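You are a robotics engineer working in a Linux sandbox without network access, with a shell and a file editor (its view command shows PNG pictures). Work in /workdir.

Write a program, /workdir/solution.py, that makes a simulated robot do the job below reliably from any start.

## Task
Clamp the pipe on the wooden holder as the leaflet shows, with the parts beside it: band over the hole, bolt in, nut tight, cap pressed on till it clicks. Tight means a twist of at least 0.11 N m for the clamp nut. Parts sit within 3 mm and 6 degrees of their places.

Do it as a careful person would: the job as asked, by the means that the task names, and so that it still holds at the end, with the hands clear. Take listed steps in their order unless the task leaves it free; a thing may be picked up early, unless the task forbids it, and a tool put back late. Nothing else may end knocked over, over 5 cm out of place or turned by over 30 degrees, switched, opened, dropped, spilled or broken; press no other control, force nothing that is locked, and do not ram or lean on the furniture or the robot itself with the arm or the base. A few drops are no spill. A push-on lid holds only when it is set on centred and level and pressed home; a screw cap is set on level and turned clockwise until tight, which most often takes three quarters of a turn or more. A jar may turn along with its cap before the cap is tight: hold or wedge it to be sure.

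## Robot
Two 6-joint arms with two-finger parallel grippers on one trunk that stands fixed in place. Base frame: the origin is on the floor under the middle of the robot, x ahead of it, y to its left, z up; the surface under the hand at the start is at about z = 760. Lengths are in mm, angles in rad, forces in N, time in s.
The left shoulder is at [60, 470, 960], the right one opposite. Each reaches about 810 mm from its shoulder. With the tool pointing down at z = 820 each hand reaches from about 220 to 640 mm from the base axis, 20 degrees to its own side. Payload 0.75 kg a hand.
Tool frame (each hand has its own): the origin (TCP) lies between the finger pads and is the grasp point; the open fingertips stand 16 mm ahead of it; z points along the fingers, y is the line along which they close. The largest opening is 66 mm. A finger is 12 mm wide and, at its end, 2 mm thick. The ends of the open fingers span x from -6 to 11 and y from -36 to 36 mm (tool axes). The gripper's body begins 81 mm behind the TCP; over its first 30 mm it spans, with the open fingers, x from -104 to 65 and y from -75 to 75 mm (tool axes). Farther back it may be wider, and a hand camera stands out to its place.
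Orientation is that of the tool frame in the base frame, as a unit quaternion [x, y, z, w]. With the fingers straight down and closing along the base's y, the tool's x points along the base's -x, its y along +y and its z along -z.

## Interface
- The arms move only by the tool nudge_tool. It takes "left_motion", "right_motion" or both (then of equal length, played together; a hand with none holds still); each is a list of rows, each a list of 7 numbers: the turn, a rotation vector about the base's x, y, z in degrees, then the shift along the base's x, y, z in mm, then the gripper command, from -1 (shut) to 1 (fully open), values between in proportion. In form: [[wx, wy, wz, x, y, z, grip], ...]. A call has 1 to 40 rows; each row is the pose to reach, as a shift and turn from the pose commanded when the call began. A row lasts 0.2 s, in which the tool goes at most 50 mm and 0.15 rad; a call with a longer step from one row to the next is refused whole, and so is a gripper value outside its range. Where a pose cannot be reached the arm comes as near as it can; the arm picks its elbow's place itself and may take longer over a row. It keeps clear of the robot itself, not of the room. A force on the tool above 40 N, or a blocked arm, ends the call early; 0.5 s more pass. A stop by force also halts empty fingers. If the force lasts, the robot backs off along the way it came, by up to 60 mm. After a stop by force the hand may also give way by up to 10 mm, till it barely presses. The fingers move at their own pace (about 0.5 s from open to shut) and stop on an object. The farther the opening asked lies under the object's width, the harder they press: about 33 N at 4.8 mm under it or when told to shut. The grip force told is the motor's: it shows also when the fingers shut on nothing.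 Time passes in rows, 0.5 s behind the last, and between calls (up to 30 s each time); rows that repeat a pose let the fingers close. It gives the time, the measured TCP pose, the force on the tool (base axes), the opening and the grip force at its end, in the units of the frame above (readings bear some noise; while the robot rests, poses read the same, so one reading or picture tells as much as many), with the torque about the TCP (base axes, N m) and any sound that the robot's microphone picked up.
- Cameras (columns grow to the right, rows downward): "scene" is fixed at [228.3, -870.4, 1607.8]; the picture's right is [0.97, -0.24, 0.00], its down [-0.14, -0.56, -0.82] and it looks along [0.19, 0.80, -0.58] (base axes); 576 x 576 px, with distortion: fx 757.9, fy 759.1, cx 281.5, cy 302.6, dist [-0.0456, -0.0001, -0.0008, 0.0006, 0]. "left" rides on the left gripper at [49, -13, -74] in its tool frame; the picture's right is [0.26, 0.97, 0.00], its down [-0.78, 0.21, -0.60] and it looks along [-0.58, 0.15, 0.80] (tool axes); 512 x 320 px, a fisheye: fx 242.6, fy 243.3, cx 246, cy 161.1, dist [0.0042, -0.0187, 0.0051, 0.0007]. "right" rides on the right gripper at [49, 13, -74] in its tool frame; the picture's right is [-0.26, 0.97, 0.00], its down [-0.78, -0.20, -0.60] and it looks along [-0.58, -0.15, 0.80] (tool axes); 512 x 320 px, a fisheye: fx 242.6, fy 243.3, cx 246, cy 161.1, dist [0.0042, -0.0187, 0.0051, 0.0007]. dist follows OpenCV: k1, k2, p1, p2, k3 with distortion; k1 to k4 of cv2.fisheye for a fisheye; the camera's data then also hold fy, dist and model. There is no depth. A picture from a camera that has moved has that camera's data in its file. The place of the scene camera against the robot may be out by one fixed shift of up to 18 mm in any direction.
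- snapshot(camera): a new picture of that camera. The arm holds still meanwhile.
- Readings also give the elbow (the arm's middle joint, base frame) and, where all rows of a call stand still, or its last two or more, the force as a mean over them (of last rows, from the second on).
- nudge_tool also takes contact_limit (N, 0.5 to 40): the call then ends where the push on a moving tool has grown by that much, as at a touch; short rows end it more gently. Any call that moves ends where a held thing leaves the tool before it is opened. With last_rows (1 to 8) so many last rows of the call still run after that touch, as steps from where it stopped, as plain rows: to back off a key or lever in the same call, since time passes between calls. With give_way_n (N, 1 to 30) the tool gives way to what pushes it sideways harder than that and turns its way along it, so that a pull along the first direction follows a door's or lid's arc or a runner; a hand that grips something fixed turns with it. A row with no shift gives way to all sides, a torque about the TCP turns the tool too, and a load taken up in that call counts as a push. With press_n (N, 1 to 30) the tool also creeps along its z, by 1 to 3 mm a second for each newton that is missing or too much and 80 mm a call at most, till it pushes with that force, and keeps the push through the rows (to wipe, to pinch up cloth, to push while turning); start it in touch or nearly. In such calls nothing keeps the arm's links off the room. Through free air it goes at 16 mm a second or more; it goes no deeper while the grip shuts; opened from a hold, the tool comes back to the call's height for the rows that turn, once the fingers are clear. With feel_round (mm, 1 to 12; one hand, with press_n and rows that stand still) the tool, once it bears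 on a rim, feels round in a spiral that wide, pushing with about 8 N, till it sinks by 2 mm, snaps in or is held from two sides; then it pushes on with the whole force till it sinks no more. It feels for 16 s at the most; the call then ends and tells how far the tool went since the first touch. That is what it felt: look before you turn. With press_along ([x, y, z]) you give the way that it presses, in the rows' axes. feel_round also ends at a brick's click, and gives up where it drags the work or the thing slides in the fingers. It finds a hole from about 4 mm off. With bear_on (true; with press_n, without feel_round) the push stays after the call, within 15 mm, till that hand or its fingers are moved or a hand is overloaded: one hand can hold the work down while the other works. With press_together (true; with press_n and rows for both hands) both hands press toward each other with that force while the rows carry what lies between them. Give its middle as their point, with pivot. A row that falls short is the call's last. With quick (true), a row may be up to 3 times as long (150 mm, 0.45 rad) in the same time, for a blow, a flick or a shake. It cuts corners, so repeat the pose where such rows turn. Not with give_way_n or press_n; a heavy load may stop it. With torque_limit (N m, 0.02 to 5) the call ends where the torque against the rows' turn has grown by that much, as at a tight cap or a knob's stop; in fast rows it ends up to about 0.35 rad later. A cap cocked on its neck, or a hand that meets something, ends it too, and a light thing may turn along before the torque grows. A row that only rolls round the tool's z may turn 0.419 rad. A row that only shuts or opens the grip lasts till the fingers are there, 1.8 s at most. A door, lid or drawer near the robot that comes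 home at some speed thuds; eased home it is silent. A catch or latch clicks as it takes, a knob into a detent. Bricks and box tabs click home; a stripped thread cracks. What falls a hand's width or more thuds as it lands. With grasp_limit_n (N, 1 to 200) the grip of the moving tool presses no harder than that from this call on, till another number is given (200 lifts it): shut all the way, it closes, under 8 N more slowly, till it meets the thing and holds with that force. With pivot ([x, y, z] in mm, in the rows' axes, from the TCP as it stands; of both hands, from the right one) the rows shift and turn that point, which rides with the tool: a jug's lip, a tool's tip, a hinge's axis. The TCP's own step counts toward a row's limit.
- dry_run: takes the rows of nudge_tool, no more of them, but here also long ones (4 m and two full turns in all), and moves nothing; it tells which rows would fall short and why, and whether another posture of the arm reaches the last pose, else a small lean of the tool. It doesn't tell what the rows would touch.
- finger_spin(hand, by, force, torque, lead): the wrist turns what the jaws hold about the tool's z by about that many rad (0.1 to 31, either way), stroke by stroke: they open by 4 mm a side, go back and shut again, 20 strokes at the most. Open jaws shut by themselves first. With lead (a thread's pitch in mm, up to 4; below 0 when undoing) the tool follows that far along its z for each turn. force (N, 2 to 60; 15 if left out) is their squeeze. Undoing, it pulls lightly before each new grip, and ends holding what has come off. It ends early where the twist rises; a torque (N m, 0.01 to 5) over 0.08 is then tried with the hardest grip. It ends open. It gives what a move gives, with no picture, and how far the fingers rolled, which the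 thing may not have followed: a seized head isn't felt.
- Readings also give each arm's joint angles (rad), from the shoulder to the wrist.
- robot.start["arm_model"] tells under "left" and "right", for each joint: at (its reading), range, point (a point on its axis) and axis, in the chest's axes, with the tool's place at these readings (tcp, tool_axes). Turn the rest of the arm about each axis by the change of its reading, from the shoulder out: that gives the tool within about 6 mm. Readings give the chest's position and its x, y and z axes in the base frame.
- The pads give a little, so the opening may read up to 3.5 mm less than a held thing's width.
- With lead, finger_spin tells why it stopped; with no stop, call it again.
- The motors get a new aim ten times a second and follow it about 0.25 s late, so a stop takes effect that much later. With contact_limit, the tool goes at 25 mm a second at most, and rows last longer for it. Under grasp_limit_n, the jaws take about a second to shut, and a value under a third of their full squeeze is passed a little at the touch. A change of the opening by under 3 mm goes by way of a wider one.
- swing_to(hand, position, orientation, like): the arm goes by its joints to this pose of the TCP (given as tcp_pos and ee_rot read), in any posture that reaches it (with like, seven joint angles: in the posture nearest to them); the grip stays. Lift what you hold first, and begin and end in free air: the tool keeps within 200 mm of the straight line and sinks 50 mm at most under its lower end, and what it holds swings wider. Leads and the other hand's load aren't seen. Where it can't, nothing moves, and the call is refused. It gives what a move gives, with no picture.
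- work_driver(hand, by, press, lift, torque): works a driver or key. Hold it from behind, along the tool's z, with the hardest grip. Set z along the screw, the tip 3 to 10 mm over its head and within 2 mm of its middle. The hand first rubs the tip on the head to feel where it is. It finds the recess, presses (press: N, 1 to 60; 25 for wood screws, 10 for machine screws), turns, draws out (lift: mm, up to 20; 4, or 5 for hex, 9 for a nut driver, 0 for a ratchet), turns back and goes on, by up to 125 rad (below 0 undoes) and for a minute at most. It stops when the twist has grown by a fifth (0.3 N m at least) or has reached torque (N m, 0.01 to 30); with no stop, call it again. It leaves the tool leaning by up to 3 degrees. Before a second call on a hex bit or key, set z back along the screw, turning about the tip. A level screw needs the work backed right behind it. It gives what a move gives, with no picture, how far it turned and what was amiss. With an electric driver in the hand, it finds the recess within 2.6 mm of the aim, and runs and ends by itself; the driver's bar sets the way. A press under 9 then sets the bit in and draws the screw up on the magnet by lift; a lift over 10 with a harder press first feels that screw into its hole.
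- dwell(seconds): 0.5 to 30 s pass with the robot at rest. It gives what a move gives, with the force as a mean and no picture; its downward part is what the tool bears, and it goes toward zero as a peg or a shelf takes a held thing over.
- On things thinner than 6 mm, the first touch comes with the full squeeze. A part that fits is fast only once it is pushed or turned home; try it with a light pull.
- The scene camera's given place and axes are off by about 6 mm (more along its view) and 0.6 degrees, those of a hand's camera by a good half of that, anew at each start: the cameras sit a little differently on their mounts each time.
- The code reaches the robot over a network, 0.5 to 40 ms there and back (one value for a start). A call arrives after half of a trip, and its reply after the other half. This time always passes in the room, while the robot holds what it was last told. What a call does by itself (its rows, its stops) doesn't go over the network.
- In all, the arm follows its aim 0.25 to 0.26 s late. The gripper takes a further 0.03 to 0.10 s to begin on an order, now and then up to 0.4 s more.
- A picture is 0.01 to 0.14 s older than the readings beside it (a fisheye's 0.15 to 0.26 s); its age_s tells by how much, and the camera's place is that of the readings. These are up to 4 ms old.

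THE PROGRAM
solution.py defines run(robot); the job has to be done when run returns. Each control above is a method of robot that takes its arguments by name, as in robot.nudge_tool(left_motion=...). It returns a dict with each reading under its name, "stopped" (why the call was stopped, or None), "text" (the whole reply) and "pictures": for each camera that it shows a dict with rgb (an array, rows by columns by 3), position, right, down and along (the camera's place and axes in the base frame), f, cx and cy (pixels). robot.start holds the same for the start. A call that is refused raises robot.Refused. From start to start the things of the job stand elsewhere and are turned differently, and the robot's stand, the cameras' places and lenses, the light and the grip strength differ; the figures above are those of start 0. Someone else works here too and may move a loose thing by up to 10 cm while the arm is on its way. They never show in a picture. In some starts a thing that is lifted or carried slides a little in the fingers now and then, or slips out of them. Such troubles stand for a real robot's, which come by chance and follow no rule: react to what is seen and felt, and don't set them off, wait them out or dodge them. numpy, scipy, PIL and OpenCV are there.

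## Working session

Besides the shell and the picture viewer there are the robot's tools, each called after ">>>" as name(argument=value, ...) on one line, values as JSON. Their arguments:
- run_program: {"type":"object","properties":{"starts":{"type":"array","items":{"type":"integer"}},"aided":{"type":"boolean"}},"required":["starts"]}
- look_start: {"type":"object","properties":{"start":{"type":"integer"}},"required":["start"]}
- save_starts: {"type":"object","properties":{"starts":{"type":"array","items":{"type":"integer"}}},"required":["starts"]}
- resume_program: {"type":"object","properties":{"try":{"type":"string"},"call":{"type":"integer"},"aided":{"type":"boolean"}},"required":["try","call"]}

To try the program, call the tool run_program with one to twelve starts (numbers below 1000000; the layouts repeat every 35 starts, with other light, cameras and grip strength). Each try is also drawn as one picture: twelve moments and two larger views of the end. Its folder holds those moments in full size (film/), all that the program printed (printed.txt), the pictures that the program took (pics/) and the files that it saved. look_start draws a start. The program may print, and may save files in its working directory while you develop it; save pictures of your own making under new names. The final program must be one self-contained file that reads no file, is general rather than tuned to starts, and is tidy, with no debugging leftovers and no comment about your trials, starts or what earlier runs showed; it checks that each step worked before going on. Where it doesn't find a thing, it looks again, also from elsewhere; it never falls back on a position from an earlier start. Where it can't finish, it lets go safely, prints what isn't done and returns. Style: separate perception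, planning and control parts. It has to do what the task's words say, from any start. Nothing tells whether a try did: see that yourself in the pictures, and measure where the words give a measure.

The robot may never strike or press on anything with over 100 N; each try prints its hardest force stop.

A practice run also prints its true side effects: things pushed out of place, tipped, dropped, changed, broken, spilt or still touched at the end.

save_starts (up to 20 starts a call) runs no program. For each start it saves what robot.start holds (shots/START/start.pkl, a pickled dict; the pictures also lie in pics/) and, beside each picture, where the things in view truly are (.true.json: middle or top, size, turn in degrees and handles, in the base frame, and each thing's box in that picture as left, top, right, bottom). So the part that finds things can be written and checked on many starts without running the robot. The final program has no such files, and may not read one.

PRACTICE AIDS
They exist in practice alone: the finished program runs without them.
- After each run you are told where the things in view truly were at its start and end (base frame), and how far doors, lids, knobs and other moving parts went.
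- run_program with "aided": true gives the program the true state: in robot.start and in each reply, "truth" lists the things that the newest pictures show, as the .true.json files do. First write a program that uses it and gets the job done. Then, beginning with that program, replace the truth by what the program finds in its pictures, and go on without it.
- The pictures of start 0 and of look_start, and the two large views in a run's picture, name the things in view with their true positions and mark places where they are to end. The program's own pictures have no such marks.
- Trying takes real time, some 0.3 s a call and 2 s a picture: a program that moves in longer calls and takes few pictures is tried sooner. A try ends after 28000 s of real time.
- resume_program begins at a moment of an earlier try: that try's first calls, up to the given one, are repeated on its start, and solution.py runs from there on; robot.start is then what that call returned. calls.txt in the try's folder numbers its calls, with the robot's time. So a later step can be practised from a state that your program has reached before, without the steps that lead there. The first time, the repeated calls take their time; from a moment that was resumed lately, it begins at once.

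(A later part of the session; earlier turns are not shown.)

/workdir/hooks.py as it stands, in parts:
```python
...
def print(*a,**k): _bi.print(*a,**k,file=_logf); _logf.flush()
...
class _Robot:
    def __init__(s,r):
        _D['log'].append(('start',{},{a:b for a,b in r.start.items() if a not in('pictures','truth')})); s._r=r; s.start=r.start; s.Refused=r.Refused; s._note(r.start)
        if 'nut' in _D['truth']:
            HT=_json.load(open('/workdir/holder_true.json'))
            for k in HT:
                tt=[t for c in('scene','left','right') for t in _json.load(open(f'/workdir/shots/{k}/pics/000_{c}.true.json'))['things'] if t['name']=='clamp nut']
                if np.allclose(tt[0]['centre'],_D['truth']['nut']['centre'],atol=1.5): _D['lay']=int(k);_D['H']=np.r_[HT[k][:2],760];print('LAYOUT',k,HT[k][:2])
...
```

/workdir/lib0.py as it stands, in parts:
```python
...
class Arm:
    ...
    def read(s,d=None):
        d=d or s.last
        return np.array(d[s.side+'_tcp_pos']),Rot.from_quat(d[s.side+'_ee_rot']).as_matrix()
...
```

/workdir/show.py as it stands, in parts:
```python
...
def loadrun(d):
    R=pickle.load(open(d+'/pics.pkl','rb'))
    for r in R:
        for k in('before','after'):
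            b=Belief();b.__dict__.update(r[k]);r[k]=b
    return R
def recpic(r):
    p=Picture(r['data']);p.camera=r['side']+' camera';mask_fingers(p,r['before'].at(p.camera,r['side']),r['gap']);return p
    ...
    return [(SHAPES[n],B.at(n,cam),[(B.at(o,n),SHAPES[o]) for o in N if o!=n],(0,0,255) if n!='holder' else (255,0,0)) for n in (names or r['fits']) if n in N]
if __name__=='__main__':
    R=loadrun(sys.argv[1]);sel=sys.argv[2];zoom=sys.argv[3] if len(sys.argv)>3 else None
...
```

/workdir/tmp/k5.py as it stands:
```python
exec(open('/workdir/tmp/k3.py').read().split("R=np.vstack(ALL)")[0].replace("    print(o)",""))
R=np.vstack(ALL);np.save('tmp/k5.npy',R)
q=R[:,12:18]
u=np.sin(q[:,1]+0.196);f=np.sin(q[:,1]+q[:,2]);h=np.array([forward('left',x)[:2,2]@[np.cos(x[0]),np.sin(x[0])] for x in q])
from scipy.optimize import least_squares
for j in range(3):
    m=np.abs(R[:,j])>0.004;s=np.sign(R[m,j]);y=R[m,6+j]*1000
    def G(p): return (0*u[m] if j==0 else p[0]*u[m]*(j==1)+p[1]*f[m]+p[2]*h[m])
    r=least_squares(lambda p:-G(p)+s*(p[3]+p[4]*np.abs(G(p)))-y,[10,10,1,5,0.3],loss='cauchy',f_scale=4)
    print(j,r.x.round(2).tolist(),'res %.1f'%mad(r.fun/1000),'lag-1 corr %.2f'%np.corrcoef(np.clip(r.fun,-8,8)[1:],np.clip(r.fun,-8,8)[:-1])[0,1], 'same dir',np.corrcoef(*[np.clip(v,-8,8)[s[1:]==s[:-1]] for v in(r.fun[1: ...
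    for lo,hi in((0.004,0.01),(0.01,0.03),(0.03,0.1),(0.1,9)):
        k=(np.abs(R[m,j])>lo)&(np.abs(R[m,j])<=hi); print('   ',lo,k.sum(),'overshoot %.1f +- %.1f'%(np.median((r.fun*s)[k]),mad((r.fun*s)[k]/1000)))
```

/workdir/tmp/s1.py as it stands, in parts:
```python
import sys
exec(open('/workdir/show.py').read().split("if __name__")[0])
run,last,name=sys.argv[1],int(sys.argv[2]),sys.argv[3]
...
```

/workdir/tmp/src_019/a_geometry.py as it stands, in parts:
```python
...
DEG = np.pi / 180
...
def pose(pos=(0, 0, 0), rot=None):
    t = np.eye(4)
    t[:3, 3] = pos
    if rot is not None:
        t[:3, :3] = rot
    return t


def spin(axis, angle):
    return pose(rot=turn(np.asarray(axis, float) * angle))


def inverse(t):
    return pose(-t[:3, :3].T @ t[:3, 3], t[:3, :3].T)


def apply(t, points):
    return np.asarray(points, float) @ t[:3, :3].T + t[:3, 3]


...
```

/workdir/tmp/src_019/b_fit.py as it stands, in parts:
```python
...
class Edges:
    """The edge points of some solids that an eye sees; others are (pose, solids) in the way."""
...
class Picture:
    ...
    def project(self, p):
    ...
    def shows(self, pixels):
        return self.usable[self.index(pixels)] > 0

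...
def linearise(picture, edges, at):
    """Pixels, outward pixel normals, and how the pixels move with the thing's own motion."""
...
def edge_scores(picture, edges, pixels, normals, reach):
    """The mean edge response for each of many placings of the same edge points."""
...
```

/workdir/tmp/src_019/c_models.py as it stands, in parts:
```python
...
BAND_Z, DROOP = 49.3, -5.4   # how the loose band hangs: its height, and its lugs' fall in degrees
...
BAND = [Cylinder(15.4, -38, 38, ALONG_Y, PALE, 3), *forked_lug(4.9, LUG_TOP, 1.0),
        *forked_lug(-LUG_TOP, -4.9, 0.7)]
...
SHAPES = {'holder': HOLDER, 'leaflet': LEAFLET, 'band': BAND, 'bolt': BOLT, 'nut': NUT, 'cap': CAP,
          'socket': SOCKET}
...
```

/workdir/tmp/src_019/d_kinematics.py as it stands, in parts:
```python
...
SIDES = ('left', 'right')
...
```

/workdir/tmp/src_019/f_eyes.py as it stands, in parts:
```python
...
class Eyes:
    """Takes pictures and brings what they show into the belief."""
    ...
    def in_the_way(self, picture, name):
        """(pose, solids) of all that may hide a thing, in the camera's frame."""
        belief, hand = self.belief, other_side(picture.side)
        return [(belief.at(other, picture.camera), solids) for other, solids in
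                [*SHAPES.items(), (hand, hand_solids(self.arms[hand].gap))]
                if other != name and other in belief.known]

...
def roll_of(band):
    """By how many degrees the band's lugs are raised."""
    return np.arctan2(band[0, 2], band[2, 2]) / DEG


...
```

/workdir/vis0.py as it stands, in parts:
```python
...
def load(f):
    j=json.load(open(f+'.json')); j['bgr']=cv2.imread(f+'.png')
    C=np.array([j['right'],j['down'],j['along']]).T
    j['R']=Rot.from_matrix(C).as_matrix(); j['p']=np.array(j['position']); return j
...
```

```bash
cd /workdir && ./py tmp/k5.py 2>&1 | tail -16; grep -h "heard" runs/01[789]_*/log.txt | cut -c1-160 | head; ./py -c "
import pickle,glob
for f in glob.glob('runs/01[89]*/calls.pkl'):
    for i,l in enumerate(pickle.load(open(f,'rb'))):
        if l[2].get('heard'): print(f,i,repr(l[2]['heard']))
"
```

```text
0 [10.0, 10.0, 1.0, 4.69, 0.3] res 2.7 lag-1 corr 0.26 same dir 0.42 opp 0.11
    0.004 76 overshoot -0.8 +- 2.3
    0.01 65 overshoot 0.1 +- 2.2
    0.03 91 overshoot -0.7 +- 2.1
    0.1 227 overshoot 0.5 +- 3.2
1 [16.34, 11.37, 0.59, 2.06, 0.52] res 2.9 lag-1 corr 0.15 same dir 0.25 opp 0.09
    0.004 78 overshoot 0.4 +- 2.8
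    0.01 68 overshoot -1.0 +- 3.0
    0.03 116 overshoot -0.1 +- 2.8
    0.1 273 overshoot 0.2 +- 3.1
2 [10.0, 10.57, 6.68, 7.24, 0.0] res 3.9 lag-1 corr 0.16 same dir 0.42 opp -0.02
    0.004 103 overshoot 3.0 +- 5.0
    0.01 114 overshoot 0.9 +- 3.7
    0.03 116 overshoot -0.4 +- 3.2
    0.1 260 overshoot -0.5 +- 3.1
  #209 nudge_tool:  | heard: snap stopped in row 4 (right hand): the force on the tool passed its limit at 40 N (the readings are from after the stop); the comm
  #373 nudge_tool: heard: snap
runs/018_start33/calls.pkl 373 'snap'
```

```bash
cd /workdir && for r in 018_start0 018_start33 019_start14 019_start18 019_start25 019_start3 019_start6 019_start7; do echo $r; sed -n '/^PICK .* bolt/,/^CARRY/p' runs/$r/log.txt | grep "bolt ok.*E(" | head -14 | awk '{printf "%s%s:%s ", $2,$5, $0~/slip/?"h":"t"; match($0,/E\([^)]*\)/); split(substr($0,RSTART+2,RLENGTH-3),a," "); printf "%s | ", a[3]} END{print ""}'; done; grep -h -B3 -A6 "slipped" runs/019*/log.txt | cut -c1-170 | head -60
```

```text
018_start0
l0.40:t -0.1 | l0.39:t -0.1 | l0.37:t -0.1 | l0.52:h 0.6 | l0.48:h -0.9 | r0.31:h -0.5 | r0.35:h -0.5 | r0.34:h -0.5 | l0.47:h -1.1 | r0.50:h -0.8 | l0.50:h -0.6 | r0.45:h -0.6 | l0.55:h -0.4 | r0.47:h -1.3 | 
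018_start33
r0.39:t -0.1 | r0.43:t -0.1 | r0.41:t -0.1 | r0.48:h -0.1 | r0.33:h -2.0 | l0.37:h 0.4 | l0.33:h -0.4 | l0.42:h -0.7 | r0.38:h -0.9 | l0.29:h 0.1 | r0.31:h -1.3 | l0.26:h -1.2 | r0.39:h -1.5 | l0.27:h -1.3 | 
019_start14
l0.48:t 0.3 | l0.40:t 0.3 | l0.38:t 0.3 | l0.51:h -0.1 | l0.40:h 0.1 | l0.40:h 0.7 | r0.32:h -1.0 | l0.31:h -1.1 | r0.34:h -1.2 | l0.36:h -1.3 | r0.35:h -1.3 | l0.44:h -1.5 | r0.41:h -0.9 | l0.46:h -0.8 | 
019_start18
l0.53:t 0.1 | l0.40:t 0.0 | l0.43:t 0.0 | l0.47:h 0.1 | l0.45:h -0.2 | l0.42:h -0.7 | r0.31:h -0.3 | l0.39:h -0.6 | r0.31:h -0.6 | l0.41:h -0.3 | r0.31:h 0.3 | l0.50:h -0.0 | r0.43:h -0.3 | l0.52:h 0.3 | 
019_start25
l0.40:t 0.3 | l0.38:t 0.3 | l0.36:t 0.3 | l0.44:h 0.2 | l0.41:h -0.4 | l0.40:h 0.3 | r0.43:h -0.1 | l0.33:h -0.3 | r0.41:h -0.3 | l0.38:h -0.5 | r0.30:h -0.5 | l0.45:h -0.7 | r0.43:h -0.7 | l0.46:h -0.2 | 
019_start3
r0.39:t 0.2 | r0.41:t 0.2 | r0.41:t 0.2 | r0.47:h -0.1 | r0.48:h -0.2 | r0.53:t 0.3 | r0.52:t 0.3 | r0.51:t 0.3 | l0.43:t 0.3 | l0.39:t 0.3 | l0.43:t 0.3 | l0.50:h -0.1 | l0.45:h 0.2 | l0.40:h 0.5 | 
019_start6
r0.40:t 0.5 | r0.41:t 0.5 | r0.42:t 0.5 | r0.42:h -0.1 | r0.36:h -0.6 | l0.39:h -0.1 | r0.28:h -1.1 | r0.35:h -0.6 | l0.43:h -0.9 | r0.44:h -0.8 | l0.42:h -0.8 | r0.42:h -0.4 | l0.31:h -1.2 | r0.41:h -0.2 | 
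019_start7
l0.44:t 0.1 | l0.41:t 0.1 | l0.38:t 0.1 | l0.40:h -1.0 | l0.34:h -1.3 | l0.41:h -0.8 | l0.32:h -1.0 | l0.32:h -0.8 | l0.50:h 1.0 | r0.45:h -0.1 | l0.48:h 0.3 | r0.39:h -0.1 | l0.40:h -0.7 | r0.34:h -0.6 | 
```

```bash
cd /workdir && grep -h "^END" runs/01[89]*/log.txt; ls -la runs/01[89]*/pics.pkl; cat > tmp/b5.py <<'E'
import sys
sys.argv=['x']
exec(open('/workdir/show.py').read().split("if __name__")[0])
HT=json.load(open('/workdir/holder_true.json'))
YS=np.arange(-62,21,1.0);ROLLS=np.arange(-35,23,2.5)
class A: pass
def grid(r,p,y0,reach=1):
    B=r['after'];E=Eyes(None,B,{s:A() for s in SIDES})
    for s in SIDES:E.arms[s].gap=r['gaps'][s]
    p.side=r['side'];H=B.at('holder',p.camera);way=[(at,s) for at,s in E.in_the_way(p,'band')];out=[];cnt=[]
    for roll in ROLLS:
        at=H@pose((0,y0,BAND_Z))@spin(Y,roll*DEG)
        e=Edges(BAND,inverse(at)[:3,3],[(inverse(at)@pl,s) for pl,s in way])
        _,n,_=linearise(p,e,at)
        px=np.float32(p.project(apply(at,e.points+(YS-y0)[:,None,None]*Y)))
        out.append(edge_scores(p,e,px,n,reach));cnt.append(p.shows(px)@e.weights*0+e.weights.sum())
    return np.array(out),np.array(cnt)
res=[]
for run in '018_start0 018_start33 019_start14 019_start18 019_start25 019_start3'.split():
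    R=loadrun('runs/'+run);H=np.r_[HT[run.split('start')[1]][:2],760]
    for r in R:
        B=r['after']
        if 'band' in r['fits'] and 'band' in r['truth'] and B.parents.get('band')=='holder' and B.at('band','holder')[2,3]>40 and abs(B.at('band','holder')[0,3])<3:
            t=r['truth']['band'];c=t['centre']-H;ty=c[1];tr=t['tilt']*(1 if c[2]>49.9 else -1)
            y0=B.at('band','holder')[1,3];t0=time.time();s,n=grid(r,recpic(r),y0)
            res.append(dict(run=run,no=r['no'],side=r['side'],ty=ty,tr=tr,cz=c[2],y0=y0,r0=roll_of(B.at('band','holder')),s=s,n=n,t=time.time()-t0,where=r['where']))
    print(run,len(res),res[-1]['t'])
pickle.dump(res,open('tmp/b5.pkl','wb'))
E
time ./py tmp/b5.py
```

```text
END calls 273 wall 765 cpu 61 {'nudge_tool': (185, 572), 'snapshot': (88, 133)}
END calls 381 wall 1079 cpu 78 {'nudge_tool': (257, 817), 'snapshot': (124, 186)}
END calls 361 wall 2582 cpu 150 {'nudge_tool': (252, 1232), 'snapshot': (109, 290)}
END calls 785 wall 4456 cpu 238 {'nudge_tool': (550, 2853), 'snapshot': (235, 519)}
END calls 397 wall 2660 cpu 156 {'nudge_tool': (288, 1176), 'snapshot': (109, 567)}
END calls 917 wall 4675 cpu 241 {'nudge_tool': (672, 2878), 'snapshot': (245, 803)}
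-rw-r--r-- 1 agent agent  52781548 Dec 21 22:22 runs/018_start0/pics.pkl
-rw-r--r-- 1 agent agent  74153931 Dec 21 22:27 runs/018_start33/pics.pkl
-rw-r--r-- 1 agent agent  65385547 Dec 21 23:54 runs/019_start14/pics.pkl
-rw-r--r-- 1 agent agent 140297298 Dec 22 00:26 runs/019_start18/pics.pkl
-rw-r--r-- 1 agent agent  65356698 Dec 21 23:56 runs/019_start25/pics.pkl
-rw-r--r-- 1 agent agent 146534076 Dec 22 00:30 runs/019_start3/pics.pkl
018_start0 36 0.31060004234313965
018_start33 84 0.2612941265106201
019_start14 144 0.30275583267211914
019_start18 294 0.2734227180480957
019_start25 346 0.31796813011169434
019_start3 506 0.27887773513793945
real	2m51.335s
user	2m46.095s
sys	0m5.163s
```

```bash
cd /workdir && cat > tmp/b6.py <<'E'
import pickle,numpy as np
res=pickle.load(open('tmp/b5.pkl','rb'))
YS=np.arange(-62,21,1.0);ROLLS=np.arange(-35,23,2.5)
pairs=[];i=0
while i<len(res):
    if i+1<len(res) and res[i+1]['no']==res[i]['no']+1 and res[i+1]['run']==res[i]['run']: pairs.append(res[i:i+2]);i+=2
    else: pairs.append(res[i:i+1]);i+=1
for base,pw in((0.3,.5),(0.3,1),(0.2,1),(0.4,1),(0,0)):
  bad=[];E=[]
  for P in pairs:
    tot=sum((r['s']-base)*r['n']**pw for r in P);k=np.unravel_index(tot.argmax(),tot.shape);r=P[-1]
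    e=(YS[k[1]]-r['ty'],ROLLS[k[0]]-r['tr']);E.append(e)
    if abs(e[0])>2.5 or abs(e[1])>5: bad.append((r['run'][4:],r['no'],len(P),'T',r['ty'].round(),r['tr'],r['cz'],'got',YS[k[1]],ROLLS[k[0]],'bel',round(r['y0']),round(r['r0']),[round(float(x['s'][k]),2) for x in P]))
  print(base,pw,len(pairs),len(bad),np.median(np.abs(E),0))
  if (base,pw)==(0.3,1): keep=bad
for b in keep: print(*b)
E
./py tmp/b6.py
```

```text
0.3 0.5 253 5 [0.3 2. ]
0.3 1 253 15 [0.3 2. ]
0.2 1 253 58 [0.7 2. ]
0.4 1 253 4 [0.3 2. ]
0 0 253 14 [0.3 2. ]
start18 337 2 T -42.0 -32 41.0 got -42.0 -25.0 bel 0 1 [0.43, 0.47]
start18 345 2 T -42.0 -32 41.0 got -42.0 -25.0 bel 1 0 [0.56, 0.49]
start18 376 2 T -42.0 -32 41.0 got -41.0 -22.5 bel 1 0 [0.37, 0.45]
start18 381 2 T -42.0 -32 41.0 got -41.0 -22.5 bel 1 0 [0.38, 0.45]
start18 491 2 T -42.0 -32 41.0 got -42.0 -25.0 bel 0 1 [0.45, 0.48]
start18 520 2 T -42.0 -32 41.0 got -42.0 -25.0 bel 0 3 [0.48, 0.54]
start18 650 2 T -42.0 -32 41.0 got -42.0 -22.5 bel -1 3 [0.49, 0.45]
start18 697 2 T -42.0 -32 41.0 got -42.0 -25.0 bel 0 1 [0.43, 0.46]
start3 436 2 T -47.0 -32 41.0 got -48.0 15.0 bel -1 2 [0.33, 0.51]
start3 447 2 T -47.0 -32 41.0 got -47.0 -25.0 bel -1 0 [0.42, 0.51]
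start3 480 2 T -47.0 -32 41.0 got -43.0 -10.0 bel -1 0 [0.4, 0.48]
start3 486 2 T -47.0 -32 41.0 got -43.0 -10.0 bel -1 0 [0.37, 0.47]
start3 494 2 T -47.0 -32 41.0 got -43.0 -10.0 bel -1 0 [0.35, 0.46]
start3 645 2 T -47.0 -32 41.0 got -45.0 -10.0 bel 3 1 [0.44, 0.45]
start3 782 2 T -47.0 -32 41.0 got -46.0 -22.5 bel 1 -1 [0.5, 0.47]
```

```bash
cd /workdir && cat >> tmp/b6.py <<'E'
import collections
D=collections.defaultdict(list)
for P in pairs:
    tot=sum((r['s']-.35)*r['n']**.5 for r in P);k=np.unravel_index(tot.argmax(),tot.shape);r=P[-1]
    D[(r['tr'],r['cz'])].append((ROLLS[k[0]],round(r['r0'])))
for k in sorted(D): print(k,len(D[k]),'grid',np.percentile([a for a,b in D[k]],[0,25,50,75,100]),'belief',np.median([b for a,b in D[k]]))
E
./py tmp/b6.py | tail -32; RAW=1 SC=3 COLS=4 ./py show.py runs/019_start18 336,337,344,345 "holder:(-25,-40,40)"
```

```text
start18 650 2 T -42.0 -32 41.0 got -42.0 -22.5 bel -1 3 [0.49, 0.45]
start18 697 2 T -42.0 -32 41.0 got -42.0 -25.0 bel 0 1 [0.43, 0.46]
start3 436 2 T -47.0 -32 41.0 got -48.0 15.0 bel -1 2 [0.33, 0.51]
start3 447 2 T -47.0 -32 41.0 got -47.0 -25.0 bel -1 0 [0.42, 0.51]
start3 480 2 T -47.0 -32 41.0 got -43.0 -10.0 bel -1 0 [0.4, 0.48]
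start3 486 2 T -47.0 -32 41.0 got -43.0 -10.0 bel -1 0 [0.37, 0.47]
start3 494 2 T -47.0 -32 41.0 got -43.0 -10.0 bel -1 0 [0.35, 0.46]
start3 645 2 T -47.0 -32 41.0 got -45.0 -10.0 bel 3 1 [0.44, 0.45]
start3 782 2 T -47.0 -32 41.0 got -46.0 -22.5 bel 1 -1 [0.5, 0.47]
(-32, np.float64(41.0)) 132 grid [-35.  -30.  -30.  -27.5 -22.5] belief 0.0
(-17, np.float64(45.0)) 1 grid [-17.5 -17.5 -17.5 -17.5 -17.5] belief 7.0
(-10, np.float64(47.0)) 1 grid [-10. -10. -10. -10. -10.] belief -9.0
(-6, np.float64(48.0)) 1 grid [-5. -5. -5. -5. -5.] belief -5.0
(-5, np.float64(48.0)) 33 grid [-7.5 -5.  -5.  -5.  -2.5] belief -5.0
(-4, np.float64(48.0)) 2 grid [-5.    -4.375 -3.75  -3.125 -2.5  ] belief -5.0
(-4, np.float64(49.0)) 1 grid [-5. -5. -5. -5. -5.] belief -5.0
(0, np.float64(50.0)) 40 grid [0.  0.  0.  2.5 2.5] belief 0.0
(1, np.float64(50.0)) 5 grid [0.  2.5 2.5 2.5 5. ] belief 1.0
(2, np.float64(50.0)) 2 grid [2.5 2.5 2.5 2.5 2.5] belief 1.5
(3, np.float64(50.0)) 2 grid [2.5 2.5 2.5 2.5 2.5] belief 3.0
(3, np.float64(51.0)) 2 grid [5. 5. 5. 5. 5.] belief 4.5
(4, np.float64(51.0)) 5 grid [5. 5. 5. 5. 5.] belief 5.0
(5, np.float64(51.0)) 4 grid [7.5 7.5 7.5 7.5 7.5] belief 3.0
(6, np.float64(51.0)) 4 grid [5.    6.875 7.5   7.5   7.5  ] belief 1.5
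(7, np.float64(52.0)) 1 grid [7.5 7.5 7.5 7.5 7.5] belief 3.0
(8, np.float64(52.0)) 5 grid [ 7.5  7.5 10.  10.  10. ] belief 7.0
(9, np.float64(52.0)) 5 grid [ 7.5  7.5 10.  10.  12.5] belief 7.0
(10, np.float64(52.0)) 3 grid [ 7.5 10.  12.5 12.5 12.5] belief 6.0
(11, np.float64(53.0)) 1 grid [5. 5. 5. 5. 5.] belief 5.0
(12, np.float64(53.0)) 1 grid [15. 15. 15. 15. 15.] belief -2.0
(13, np.float64(53.0)) 1 grid [10. 10. 10. 10. 10.] belief 8.0
(17, np.float64(54.0)) 1 grid [15. 15. 15. 15. 15.] belief 13.0
```

View /workdir/tmp/a.png

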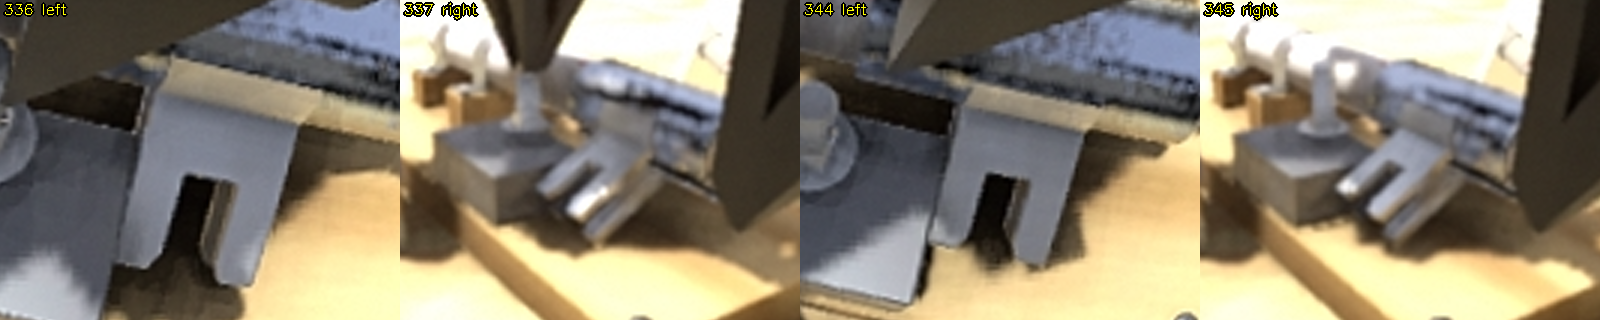

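```bash
cd /workdir && cat > tmp/b7.py <<'E'
import sys
sys.argv=['x']
exec(open('/workdir/show.py').read().split("if __name__")[0])
HT=json.load(open('/workdir/holder_true.json'))
class A: pass
def scan(r,p,name,bases,shifts,skip=()):
    B=r['after'];E=Eyes(None,B,{s:A() for s in SIDES})
    for s in SIDES:E.arms[s].gap=r['gaps'][s]
    p.side=r['side'];H=B.at('holder',p.camera);way=[w for w in E.in_the_way(p,name) if not any(w[1] is SHAPES[k] for k in skip)];out=[]
    for b in bases:
        at=H@b
        e=Edges(SHAPES[name],inverse(at)[:3,3],[(inverse(at)@pl,s) for pl,s in way])
        if len(e.points)<4: out.append(np.zeros(len(shifts)));continue
        _,n,_=linearise(p,e,at)
        px=np.float32(p.project(apply(at,e.points)+(shifts@H[:3,:3].T)[:,None]))
        out.append((edge_scores(p,e,px,n,1)-.35)*e.weights.sum()**.5)
    return np.array(out)
XS=np.arange(-46,-30,.5)
for run in '018_start0 018_start33 019_start14 019_start25'.split():
    R=loadrun('runs/'+run);H=np.r_[HT[run.split('start')[1]][:2],760]+[1.2,0,0];prev=None
    for r in R:
        B=r['after']
        if B.parents.get('bolt')!='band' or 'bolt' not in r['truth']: continue
        y0=B.at('band','holder')[1,3];p=recpic(r)
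        if B.parents.get('nut')!='bolt':
            name='bolt';c=r['truth']['bolt']['centre']-H
            s=scan(r,p,'bolt',[pose((x,y0,38)) for x in XS],np.array([[0,y,0] for y in(-.5,0,.5)])).max(1);f=lambda s:'%.1f (%.2f)'%(XS[s.argmax()],s.max())
        else:
            name='nut';c=r['truth']['nut']['centre']-H-[0,0,4.15];ZS=np.arange(56,69,1.);YW=np.arange(0,60,10)
            s=scan(r,p,'nut',[pose((-34,y0,z))@spin(Z,w*DEG) for z in ZS for w in YW],np.array([[x+34,0,0] for x in XS]),('bolt',)).reshape(len(ZS),len(YW),-1)
            def f(s): k=np.unravel_index(s.argmax(),s.shape);return 'x %.1f z %.0f yaw %d (%.2f)'%(XS[k[2]],ZS[k[0]],YW[k[1]],s.max())
        print(run,r['no'],r['side'][0],name,'T',c.round(1),(r['truth'][name]['yaw']+90)%60,'|',f(s),'| pair',f(s+prev[1]) if prev and prev[0]==r['no']-1 and prev[1].shape==s.shape else '')
        prev=(r['no'],s)
E
time ./py tmp/b7.py
```

```text
018_start0 201 l bolt T [-36.5   0.3  53. ] 0.0 | -34.5 (0.49) | pair 
018_start0 202 r bolt T [-36.5   0.3  53. ] 0.0 | -32.5 (-0.10) | pair -34.5 (0.30)
018_start0 206 l bolt T [-36.5   0.3  53. ] 0.0 | -32.5 (-0.07) | pair 
018_start0 208 l bolt T [-36.5   0.3  53. ] 0.0 | -31.0 (-0.78) | pair 
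018_start0 211 l bolt T [-36.5   0.3  53. ] 0.0 | -32.0 (-0.77) | pair 
018_start0 213 l bolt T [-36.5   0.3  53. ] 0.0 | -33.0 (-0.76) | pair 
018_start0 220 l bolt T [-36.5   0.3  53. ] 0.0 | -31.0 (-0.81) | pair 
018_start0 229 l bolt T [-36.5   0.3  53. ] 0.0 | -33.0 (-0.76) | pair 
018_start0 231 l bolt T [-36.5   0.3  53. ] 0.0 | -41.0 (0.84) | pair 
018_start0 234 l bolt T [-36.5   0.3  53. ] 0.0 | -41.0 (0.83) | pair 
018_start0 235 r bolt T [-36.5   0.3  53. ] 0.0 | -33.5 (0.17) | pair -34.0 (0.51)
018_start0 240 l bolt T [-41.5   1.3  53. ] 53.0 | -41.0 (0.36) | pair 
018_start0 241 r bolt T [-41.5   1.3  53. ] 53.0 | -39.5 (0.47) | pair -39.5 (0.65)
018_start0 251 l bolt T [-41.5   1.3  53. ] 53.0 | -39.0 (0.05) | pair 
018_start0 252 r bolt T [-41.5   1.3  53. ] 53.0 | -39.0 (0.40) | pair -39.0 (0.46)
018_start0 255 l bolt T [-39.5  -0.7  53. ] 54.0 | -43.5 (-0.12) | pair 
018_start0 256 r bolt T [-39.5  -0.7  53. ] 54.0 | -36.5 (0.48) | pair -35.0 (0.09)
018_start0 259 l nut T [-31.5  19.3  40.8] 34.0 | x -32.0 z 68 yaw 50 (-0.11) | pair 
018_start0 260 r nut T [-31.5  19.3  40.8] 34.0 | x -33.5 z 57 yaw 20 (0.34) | pair x -35.5 z 59 yaw 40 (-0.37)
018_start33 190 r bolt T [-36.5   0.3  53. ] 1.0 | -35.0 (0.19) | pair 
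018_start33 191 l bolt T [-36.5   0.3  53. ] 1.0 | -35.5 (0.67) | pair -35.0 (0.83)
018_start33 194 l bolt T [-36.5   0.3  53. ] 1.0 | -34.5 (-0.23) | pair 
018_start33 196 l bolt T [-36.5   0.3  53. ] 1.0 | -33.5 (-0.15) | pair 
018_start33 200 r bolt T [-36.5   0.3  53. ] 1.0 | -33.5 (-0.80) | pair 
018_start33 202 r bolt T [-36.5   0.3  53. ] 1.0 | -33.0 (-0.80) | pair 
018_start33 205 r bolt T [-36.5   0.3  53. ] 1.0 | -31.5 (-0.83) | pair 
018_start33 211 r bolt T [-36.5   0.3  53. ] 1.0 | -33.0 (-0.80) | pair 
018_start33 213 r bolt T [-36.5   0.3  53. ] 1.0 | -34.0 (0.27) | pair 
018_start33 215 r bolt T [-36.5   0.3  53. ] 1.0 | -39.0 (0.50) | pair 
018_start33 216 l bolt T [-36.5   0.3  53. ] 1.0 | -36.0 (0.38) | pair -38.0 (0.74)
018_start33 221 r bolt T [-36.5   0.3  53. ] 1.0 | -39.0 (0.61) | pair 
018_start33 222 l bolt T [-36.5   0.3  53. ] 1.0 | -33.5 (0.34) | pair -39.0 (0.64)
018_start33 232 r bolt T [-37.5   1.3  53. ] 1.0 | -30.5 (0.03) | pair 
018_start33 233 l bolt T [-37.5   1.3  53. ] 1.0 | -35.0 (0.14) | pair -39.0 (-0.11)
018_start33 236 r bolt T [-37.5  -1.7  53. ] 54.0 | -36.5 (0.00) | pair 
018_start33 237 l bolt T [-37.5  -1.7  53. ] 54.0 | -40.5 (-0.04) | pair -36.5 (-0.11)
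018_start33 240 r nut T [-37.5  -2.7  65.8] 13.0 | x -34.0 z 68 yaw 0 (0.26) | pair 
018_start33 241 l nut T [-37.5  -2.7  65.8] 13.0 | x -46.0 z 57 yaw 0 (0.71) | pair x -34.0 z 68 yaw 50 (-0.00)
018_start33 250 r nut T [-38.5  -1.7  64.8] 16.0 | x -35.5 z 63 yaw 20 (0.98) | pair 
018_start33 251 l nut T [-38.5  -1.7  64.8] 16.0 | x -44.5 z 61 yaw 40 (0.61) | pair x -35.5 z 63 yaw 20 (0.85)
018_start33 259 r nut T [-37.5  -3.7  62.8] 16.0 | x -34.5 z 62 yaw 20 (0.94) | pair 
018_start33 260 l nut T [-37.5  -3.7  62.8] 16.0 | x -46.0 z 57 yaw 50 (0.82) | pair x -34.5 z 62 yaw 20 (0.89)
018_start33 268 r nut T [-38.5   2.3  61.8] 19.0 | x -35.5 z 60 yaw 20 (0.36) | pair 
018_start33 269 l nut T [-38.5   2.3  61.8] 19.0 | x -46.0 z 57 yaw 40 (0.51) | pair x -36.5 z 59 yaw 10 (0.20)
018_start33 280 r nut T [-37.5  -3.7  60.8] 19.0 | x -35.5 z 60 yaw 20 (0.60) | pair 
018_start33 281 l nut T [-37.5  -3.7  60.8] 19.0 | x -45.5 z 56 yaw 50 (0.34) | pair x -35.0 z 60 yaw 20 (-0.12)
018_start33 317 r nut T [-38.5   9.3  59.8] 30.0 | x -38.0 z 68 yaw 30 (0.01) | pair 
018_start33 318 l nut T [-38.5   9.3  59.8] 30.0 | x -31.5 z 61 yaw 50 (1.13) | pair x -35.5 z 62 yaw 50 (0.82)
018_start33 322 r nut T [-38.5   9.3  59.8] 30.0 | x -46.0 z 56 yaw 0 (-1.01) | pair 
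018_start33 325 r nut T [-38.5   9.3  59.8] 30.0 | x -46.0 z 56 yaw 0 (-1.01) | pair 
018_start33 328 r nut T [-38.5   9.3  59.8] 30.0 | x -46.0 z 56 yaw 0 (-1.01) | pair 
018_start33 332 r nut T [-38.5   9.3  59.8] 30.0 | x -46.0 z 56 yaw 0 (-1.01) | pair 
018_start33 341 r nut T [-38.5   9.3  59.8] 30.0 | x -46.0 z 56 yaw 0 (-1.01) | pair 
018_start33 343 r nut T [-38.5   9.3  59.8] 30.0 | x -46.0 z 56 yaw 40 (-0.97) | pair 
018_start33 345 r nut T [-38.5   9.3  59.8] 30.0 | x -46.0 z 56 yaw 40 (-0.97) | pair 
018_start33 346 l nut T [-38.5   9.3  59.8] 30.0 | x -42.5 z 64 yaw 40 (0.09) | pair x -42.5 z 64 yaw 40 (-0.87)
018_start33 350 r nut T [-38.5   9.3  59.8] 30.0 | x -46.0 z 56 yaw 40 (-0.97) | pair 
018_start33 351 l nut T [-38.5   9.3  59.8] 30.0 | x -42.5 z 63 yaw 50 (0.15) | pair x -42.5 z 63 yaw 40 (-0.85)
018_start33 357 r nut T [-38.5   9.3  59.8] 30.0 | x -46.0 z 66 yaw 40 (-0.78) | pair 
018_start33 358 l nut T [-38.5   9.3  59.8] 30.0 | x -43.0 z 63 yaw 50 (0.14) | pair x -43.0 z 64 yaw 40 (-0.67)
018_start33 360 r nut T [-38.5   9.3  59.8] 30.0 | x -46.0 z 56 yaw 40 (-0.97) | pair 
018_start33 361 l nut T [-38.5   9.3  59.8] 30.0 | x -43.5 z 64 yaw 40 (0.14) | pair x -43.5 z 64 yaw 40 (-0.83)
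018_start33 365 r nut T [-38.5   9.3  59.8] 30.0 | x -46.0 z 56 yaw 40 (-0.97) | pair 
018_start33 366 l nut T [-38.5   9.3  59.8] 30.0 | x -44.5 z 65 yaw 30 (0.05) | pair x -43.5 z 64 yaw 40 (-0.95)
018_start33 369 r nut T [-38.5   9.3  59.8] 30.0 | x -46.0 z 61 yaw 40 (-0.78) | pair 
018_start33 370 l nut T [-38.5   9.3  59.8] 30.0 | x -44.5 z 66 yaw 30 (0.13) | pair x -43.5 z 65 yaw 40 (-0.77)
018_start33 377 r nut T [-38.5   9.3  59.8] 30.0 | x -35.0 z 62 yaw 30 (1.37) | pair 
018_start33 378 l nut T [-38.5   9.3  59.8] 30.0 | x -44.5 z 65 yaw 40 (0.14) | pair x -35.0 z 62 yaw 40 (0.55)
019_start14 171 l bolt T [-40.5  -0.7  53. ] 29.0 | -39.5 (0.86) | pair 
019_start14 172 r bolt T [-40.5  -0.7  53. ] 29.0 | -38.5 (1.05) | pair -39.5 (1.80)
019_start14 177 l bolt T [-40.5  -0.7  53. ] 29.0 | -30.5 (-0.82) | pair 
019_start14 179 l bolt T [-40.5  -0.7  53. ] 29.0 | -31.5 (-0.80) | pair 
019_start14 182 l bolt T [-40.5  -0.7  53. ] 29.0 | -39.5 (0.47) | pair 
019_start14 184 l bolt T [-40.5  -0.7  53. ] 29.0 | -36.0 (0.37) | pair 
019_start14 187 l bolt T [-40.5  -0.7  53. ] 29.0 | -35.0 (0.12) | pair 
019_start14 195 l bolt T [-40.5  -0.7  53. ] 29.0 | -37.0 (0.39) | pair 
019_start14 197 l bolt T [-40.5  -0.7  53. ] 29.0 | -38.5 (0.67) | pair 
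019_start14 200 l bolt T [-40.5  -0.7  53. ] 29.0 | -40.5 (0.19) | pair 
019_start14 201 r bolt T [-40.5  -0.7  53. ] 29.0 | -39.0 (0.43) | pair -40.0 (0.44)
019_start14 204 l bolt T [-40.5  -0.7  53. ] 29.0 | -39.0 (0.22) | pair 
019_start14 205 r bolt T [-40.5  -0.7  53. ] 29.0 | -38.0 (0.52) | pair -38.0 (0.71)
019_start14 215 l bolt T [-41.5   1.3  53. ] 32.0 | -40.0 (-0.15) | pair 
019_start14 216 r bolt T [-41.5   1.3  53. ] 32.0 | -40.0 (-0.14) | pair -40.0 (-0.28)
019_start14 219 l bolt T [-42.5   0.3  54. ] 30.0 | -31.0 (-0.39) | pair 
019_start14 220 r bolt T [-42.5   0.3  54. ] 30.0 | -41.0 (0.40) | pair -41.0 (-0.01)
019_start14 223 l nut T [-37.5   1.3  66.8] 47.0 | x -34.0 z 64 yaw 50 (0.96) | pair 
019_start14 224 r nut T [-37.5   1.3  66.8] 47.0 | x -36.0 z 66 yaw 10 (1.08) | pair x -35.0 z 66 yaw 40 (1.54)
019_start14 231 l nut T [-37.5   1.3  64.8] 49.0 | x -37.5 z 61 yaw 50 (1.17) | pair 
019_start14 232 r nut T [-37.5   1.3  64.8] 49.0 | x -36.5 z 65 yaw 10 (0.61) | pair x -35.0 z 64 yaw 40 (1.29)
019_start14 240 l nut T [-38.5  -1.7  63.8] 51.0 | x -35.5 z 64 yaw 50 (0.88) | pair 
019_start14 241 r nut T [-38.5  -1.7  63.8] 51.0 | x -35.5 z 68 yaw 20 (0.55) | pair x -35.0 z 65 yaw 50 (1.02)
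019_start14 250 l nut T [-36.5  -1.7  62.8] 49.0 | x -36.0 z 59 yaw 50 (0.96) | pair 
019_start14 251 r nut T [-36.5  -1.7  62.8] 49.0 | x -35.0 z 68 yaw 10 (0.61) | pair x -37.5 z 56 yaw 50 (0.71)
019_start14 258 l nut T [-36.5   0.3  60.8] 46.0 | x -34.0 z 61 yaw 50 (0.82) | pair 
019_start14 259 r nut T [-36.5   0.3  60.8] 46.0 | x -45.5 z 56 yaw 10 (0.68) | pair x -33.5 z 62 yaw 40 (0.33)
019_start14 278 l nut T [-36.5  -8.7  60.8] 38.0 | x -43.5 z 56 yaw 20 (-0.80) | pair 
019_start14 279 l nut T [-36.5  -8.7  60.8] 38.0 | x -43.5 z 56 yaw 20 (-0.78) | pair x -43.5 z 56 yaw 20 (-1.58)
019_start14 280 r nut T [-36.5  -8.7  60.8] 38.0 | x -30.5 z 59 yaw 40 (0.36) | pair x -46.0 z 67 yaw 20 (-0.76)
019_start14 290 l nut T [-36.5   2.3  59.8] 51.0 | x -35.5 z 58 yaw 50 (0.25) | pair 
019_start14 291 r nut T [-36.5   2.3  59.8] 51.0 | x -38.0 z 68 yaw 10 (0.71) | pair x -34.5 z 59 yaw 50 (0.13)
019_start14 299 l nut T [-37.5  -0.7  57.8] 59.0 | x -34.0 z 61 yaw 0 (0.74) | pair 
019_start14 300 r nut T [-37.5  -0.7  57.8] 59.0 | x -46.0 z 68 yaw 20 (0.44) | pair x -35.5 z 59 yaw 0 (0.89)
019_start14 333 l nut T [-38.5   4.3  56.8] 21.0 | x -35.5 z 57 yaw 20 (1.14) | pair 
019_start14 334 r nut T [-38.5   4.3  56.8] 21.0 | x -33.0 z 66 yaw 10 (0.95) | pair x -35.0 z 57 yaw 20 (1.30)
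019_start14 348 l nut T [-37.5  12.3  56.8] 22.0 | x -45.5 z 59 yaw 10 (-0.25) | pair 
019_start14 349 l nut T [-37.5  12.3  56.8] 22.0 | x -46.0 z 61 yaw 10 (-0.30) | pair x -46.0 z 61 yaw 10 (-0.56)
019_start14 350 r nut T [-37.5  12.3  56.8] 22.0 | x -45.5 z 67 yaw 20 (0.68) | pair x -38.0 z 59 yaw 50 (-0.09)
019_start25 224 l bolt T [-38.5  -1.7  53. ] 34.0 | -41.0 (-0.17) | pair 
019_start25 225 r bolt T [-38.5  -1.7  53. ] 34.0 | -36.5 (-0.03) | pair -39.0 (-0.34)
019_start25 229 l bolt T [-38.5  -1.7  53. ] 34.0 | -35.5 (0.04) | pair 
019_start25 231 l bolt T [-38.5  -1.7  53. ] 34.0 | -40.5 (0.41) | pair 
019_start25 234 l bolt T [-38.5  -1.7  53. ] 34.0 | -35.5 (0.42) | pair 
019_start25 236 l bolt T [-38.5  -1.7  53. ] 34.0 | -35.5 (0.16) | pair 
019_start25 241 l bolt T [-38.5  -1.7  53. ] 34.0 | -36.0 (-0.46) | pair 
019_start25 249 l bolt T [-38.5  -1.7  53. ] 34.0 | -36.0 (0.59) | pair 
019_start25 251 l bolt T [-38.5  -1.7  53. ] 34.0 | -36.0 (0.35) | pair 
019_start25 254 l bolt T [-38.5  -1.7  53. ] 34.0 | -36.5 (0.25) | pair 
019_start25 255 r bolt T [-38.5  -1.7  53. ] 34.0 | -35.5 (-0.03) | pair -36.5 (0.19)
019_start25 258 l bolt T [-38.5  -1.7  53. ] 34.0 | -36.5 (-0.17) | pair 
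019_start25 259 r bolt T [-38.5  -1.7  53. ] 34.0 | -36.0 (0.19) | pair -36.5 (-0.02)
019_start25 264 l bolt T [-36.5  -1.7  52. ] 31.0 | -33.5 (-0.47) | pair 
019_start25 265 r bolt T [-36.5  -1.7  53. ] 31.0 | -41.0 (-0.24) | pair -33.5 (-0.80)
019_start25 268 l bolt T [-38.5  -1.7  54. ] 30.0 | -32.5 (-0.33) | pair 
019_start25 269 r bolt T [-38.5  -1.7  54. ] 30.0 | -36.5 (-0.25) | pair -34.5 (-0.98)
019_start25 272 l nut T [-36.5  -2.7  66.8] 17.0 | x -33.5 z 66 yaw 20 (0.56) | pair 
019_start25 273 r nut T [-36.5  -2.7  66.8] 17.0 | x -35.5 z 67 yaw 30 (0.85) | pair x -33.5 z 66 yaw 20 (1.32)
019_start25 284 l nut T [-36.5  -1.7  64.8] 45.0 | x -34.5 z 64 yaw 50 (0.81) | pair 
019_start25 285 r nut T [-36.5  -1.7  64.8] 45.0 | x -35.5 z 68 yaw 10 (0.20) | pair x -40.0 z 56 yaw 20 (0.43)
019_start25 292 l nut T [-36.5  -1.7  63.8] 49.0 | x -36.5 z 60 yaw 50 (0.82) | pair 
019_start25 293 r nut T [-36.5  -1.7  63.8] 49.0 | x -35.5 z 68 yaw 10 (0.52) | pair x -33.5 z 65 yaw 50 (0.49)
019_start25 301 l nut T [-37.5  -1.7  62.8] 48.0 | x -37.0 z 58 yaw 50 (0.53) | pair 
019_start25 302 r nut T [-37.5  -1.7  62.8] 48.0 | x -34.0 z 68 yaw 20 (0.26) | pair x -40.0 z 56 yaw 20 (0.23)
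019_start25 309 l nut T [-36.5  -1.7  60.8] 45.0 | x -35.5 z 60 yaw 50 (0.47) | pair 
019_start25 310 r nut T [-36.5  -1.7  60.8] 45.0 | x -46.0 z 56 yaw 20 (0.62) | pair x -37.5 z 56 yaw 40 (0.30)
019_start25 317 l nut T [-36.5  -0.7  59.8] 49.0 | x -35.0 z 60 yaw 50 (0.07) | pair 
019_start25 318 r nut T [-36.5  -0.7  59.8] 49.0 | x -34.5 z 68 yaw 10 (0.80) | pair x -32.5 z 66 yaw 10 (-0.19)
019_start25 344 l nut T [-36.5   1.3  58.8] 38.0 | x -35.5 z 56 yaw 40 (-0.07) | pair 
019_start25 345 r nut T [-36.5   1.3  58.8] 38.0 | x -46.0 z 56 yaw 20 (0.89) | pair x -33.5 z 60 yaw 10 (0.10)
019_start25 359 l nut T [-37.5  11.3  58.8] 48.0 | x -46.0 z 67 yaw 10 (-0.81) | pair 
019_start25 360 l nut T [-37.5  11.3  58.8] 48.0 | x -46.0 z 66 yaw 10 (-0.78) | pair x -46.0 z 67 yaw 10 (-1.61)
019_start25 361 r nut T [-37.5  11.3  58.8] 48.0 | x -30.5 z 68 yaw 30 (0.67) | pair x -33.5 z 68 yaw 50 (-0.47)
019_start25 380 l nut T [-41.5  11.3  58.8] 50.0 | x -45.0 z 68 yaw 0 (-0.79) | pair 
019_start25 381 l nut T [-41.5  11.3  58.8] 50.0 | x -34.0 z 68 yaw 30 (-0.84) | pair x -44.5 z 68 yaw 50 (-1.75)
019_start25 382 r nut T [-41.5  11.3  58.8] 50.0 | x -32.0 z 68 yaw 30 (0.61) | pair x -33.0 z 68 yaw 30 (-0.33)
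real	0m43.796s
user	0m43.144s
sys	0m0.620s
```

```bash
cd /workdir && RAW=1 SC=4 COLS=4 ./py show.py runs/019_start25 224,225,255,259 "holder:(-34,0,55)" && cp tmp/a.png tmp/a1.png && RAW=1 SC=4 COLS=4 ./py show.py runs/019_start14 171,172,201,205 "holder:(-34,0,55)" && cp tmp/a.png tmp/a2.png && RAW=1 SC=4 COLS=4 ./py show.py runs/018_start33 190,191,216,222 "holder:(-34,0,55)" && ./py -c "
import cv2,numpy as np
cv2.imwrite('tmp/a.png',np.vstack([cv2.imread('tmp/'+f+'.png') for f in('a1','a2','a')]))"
```

```text
(no output)
```

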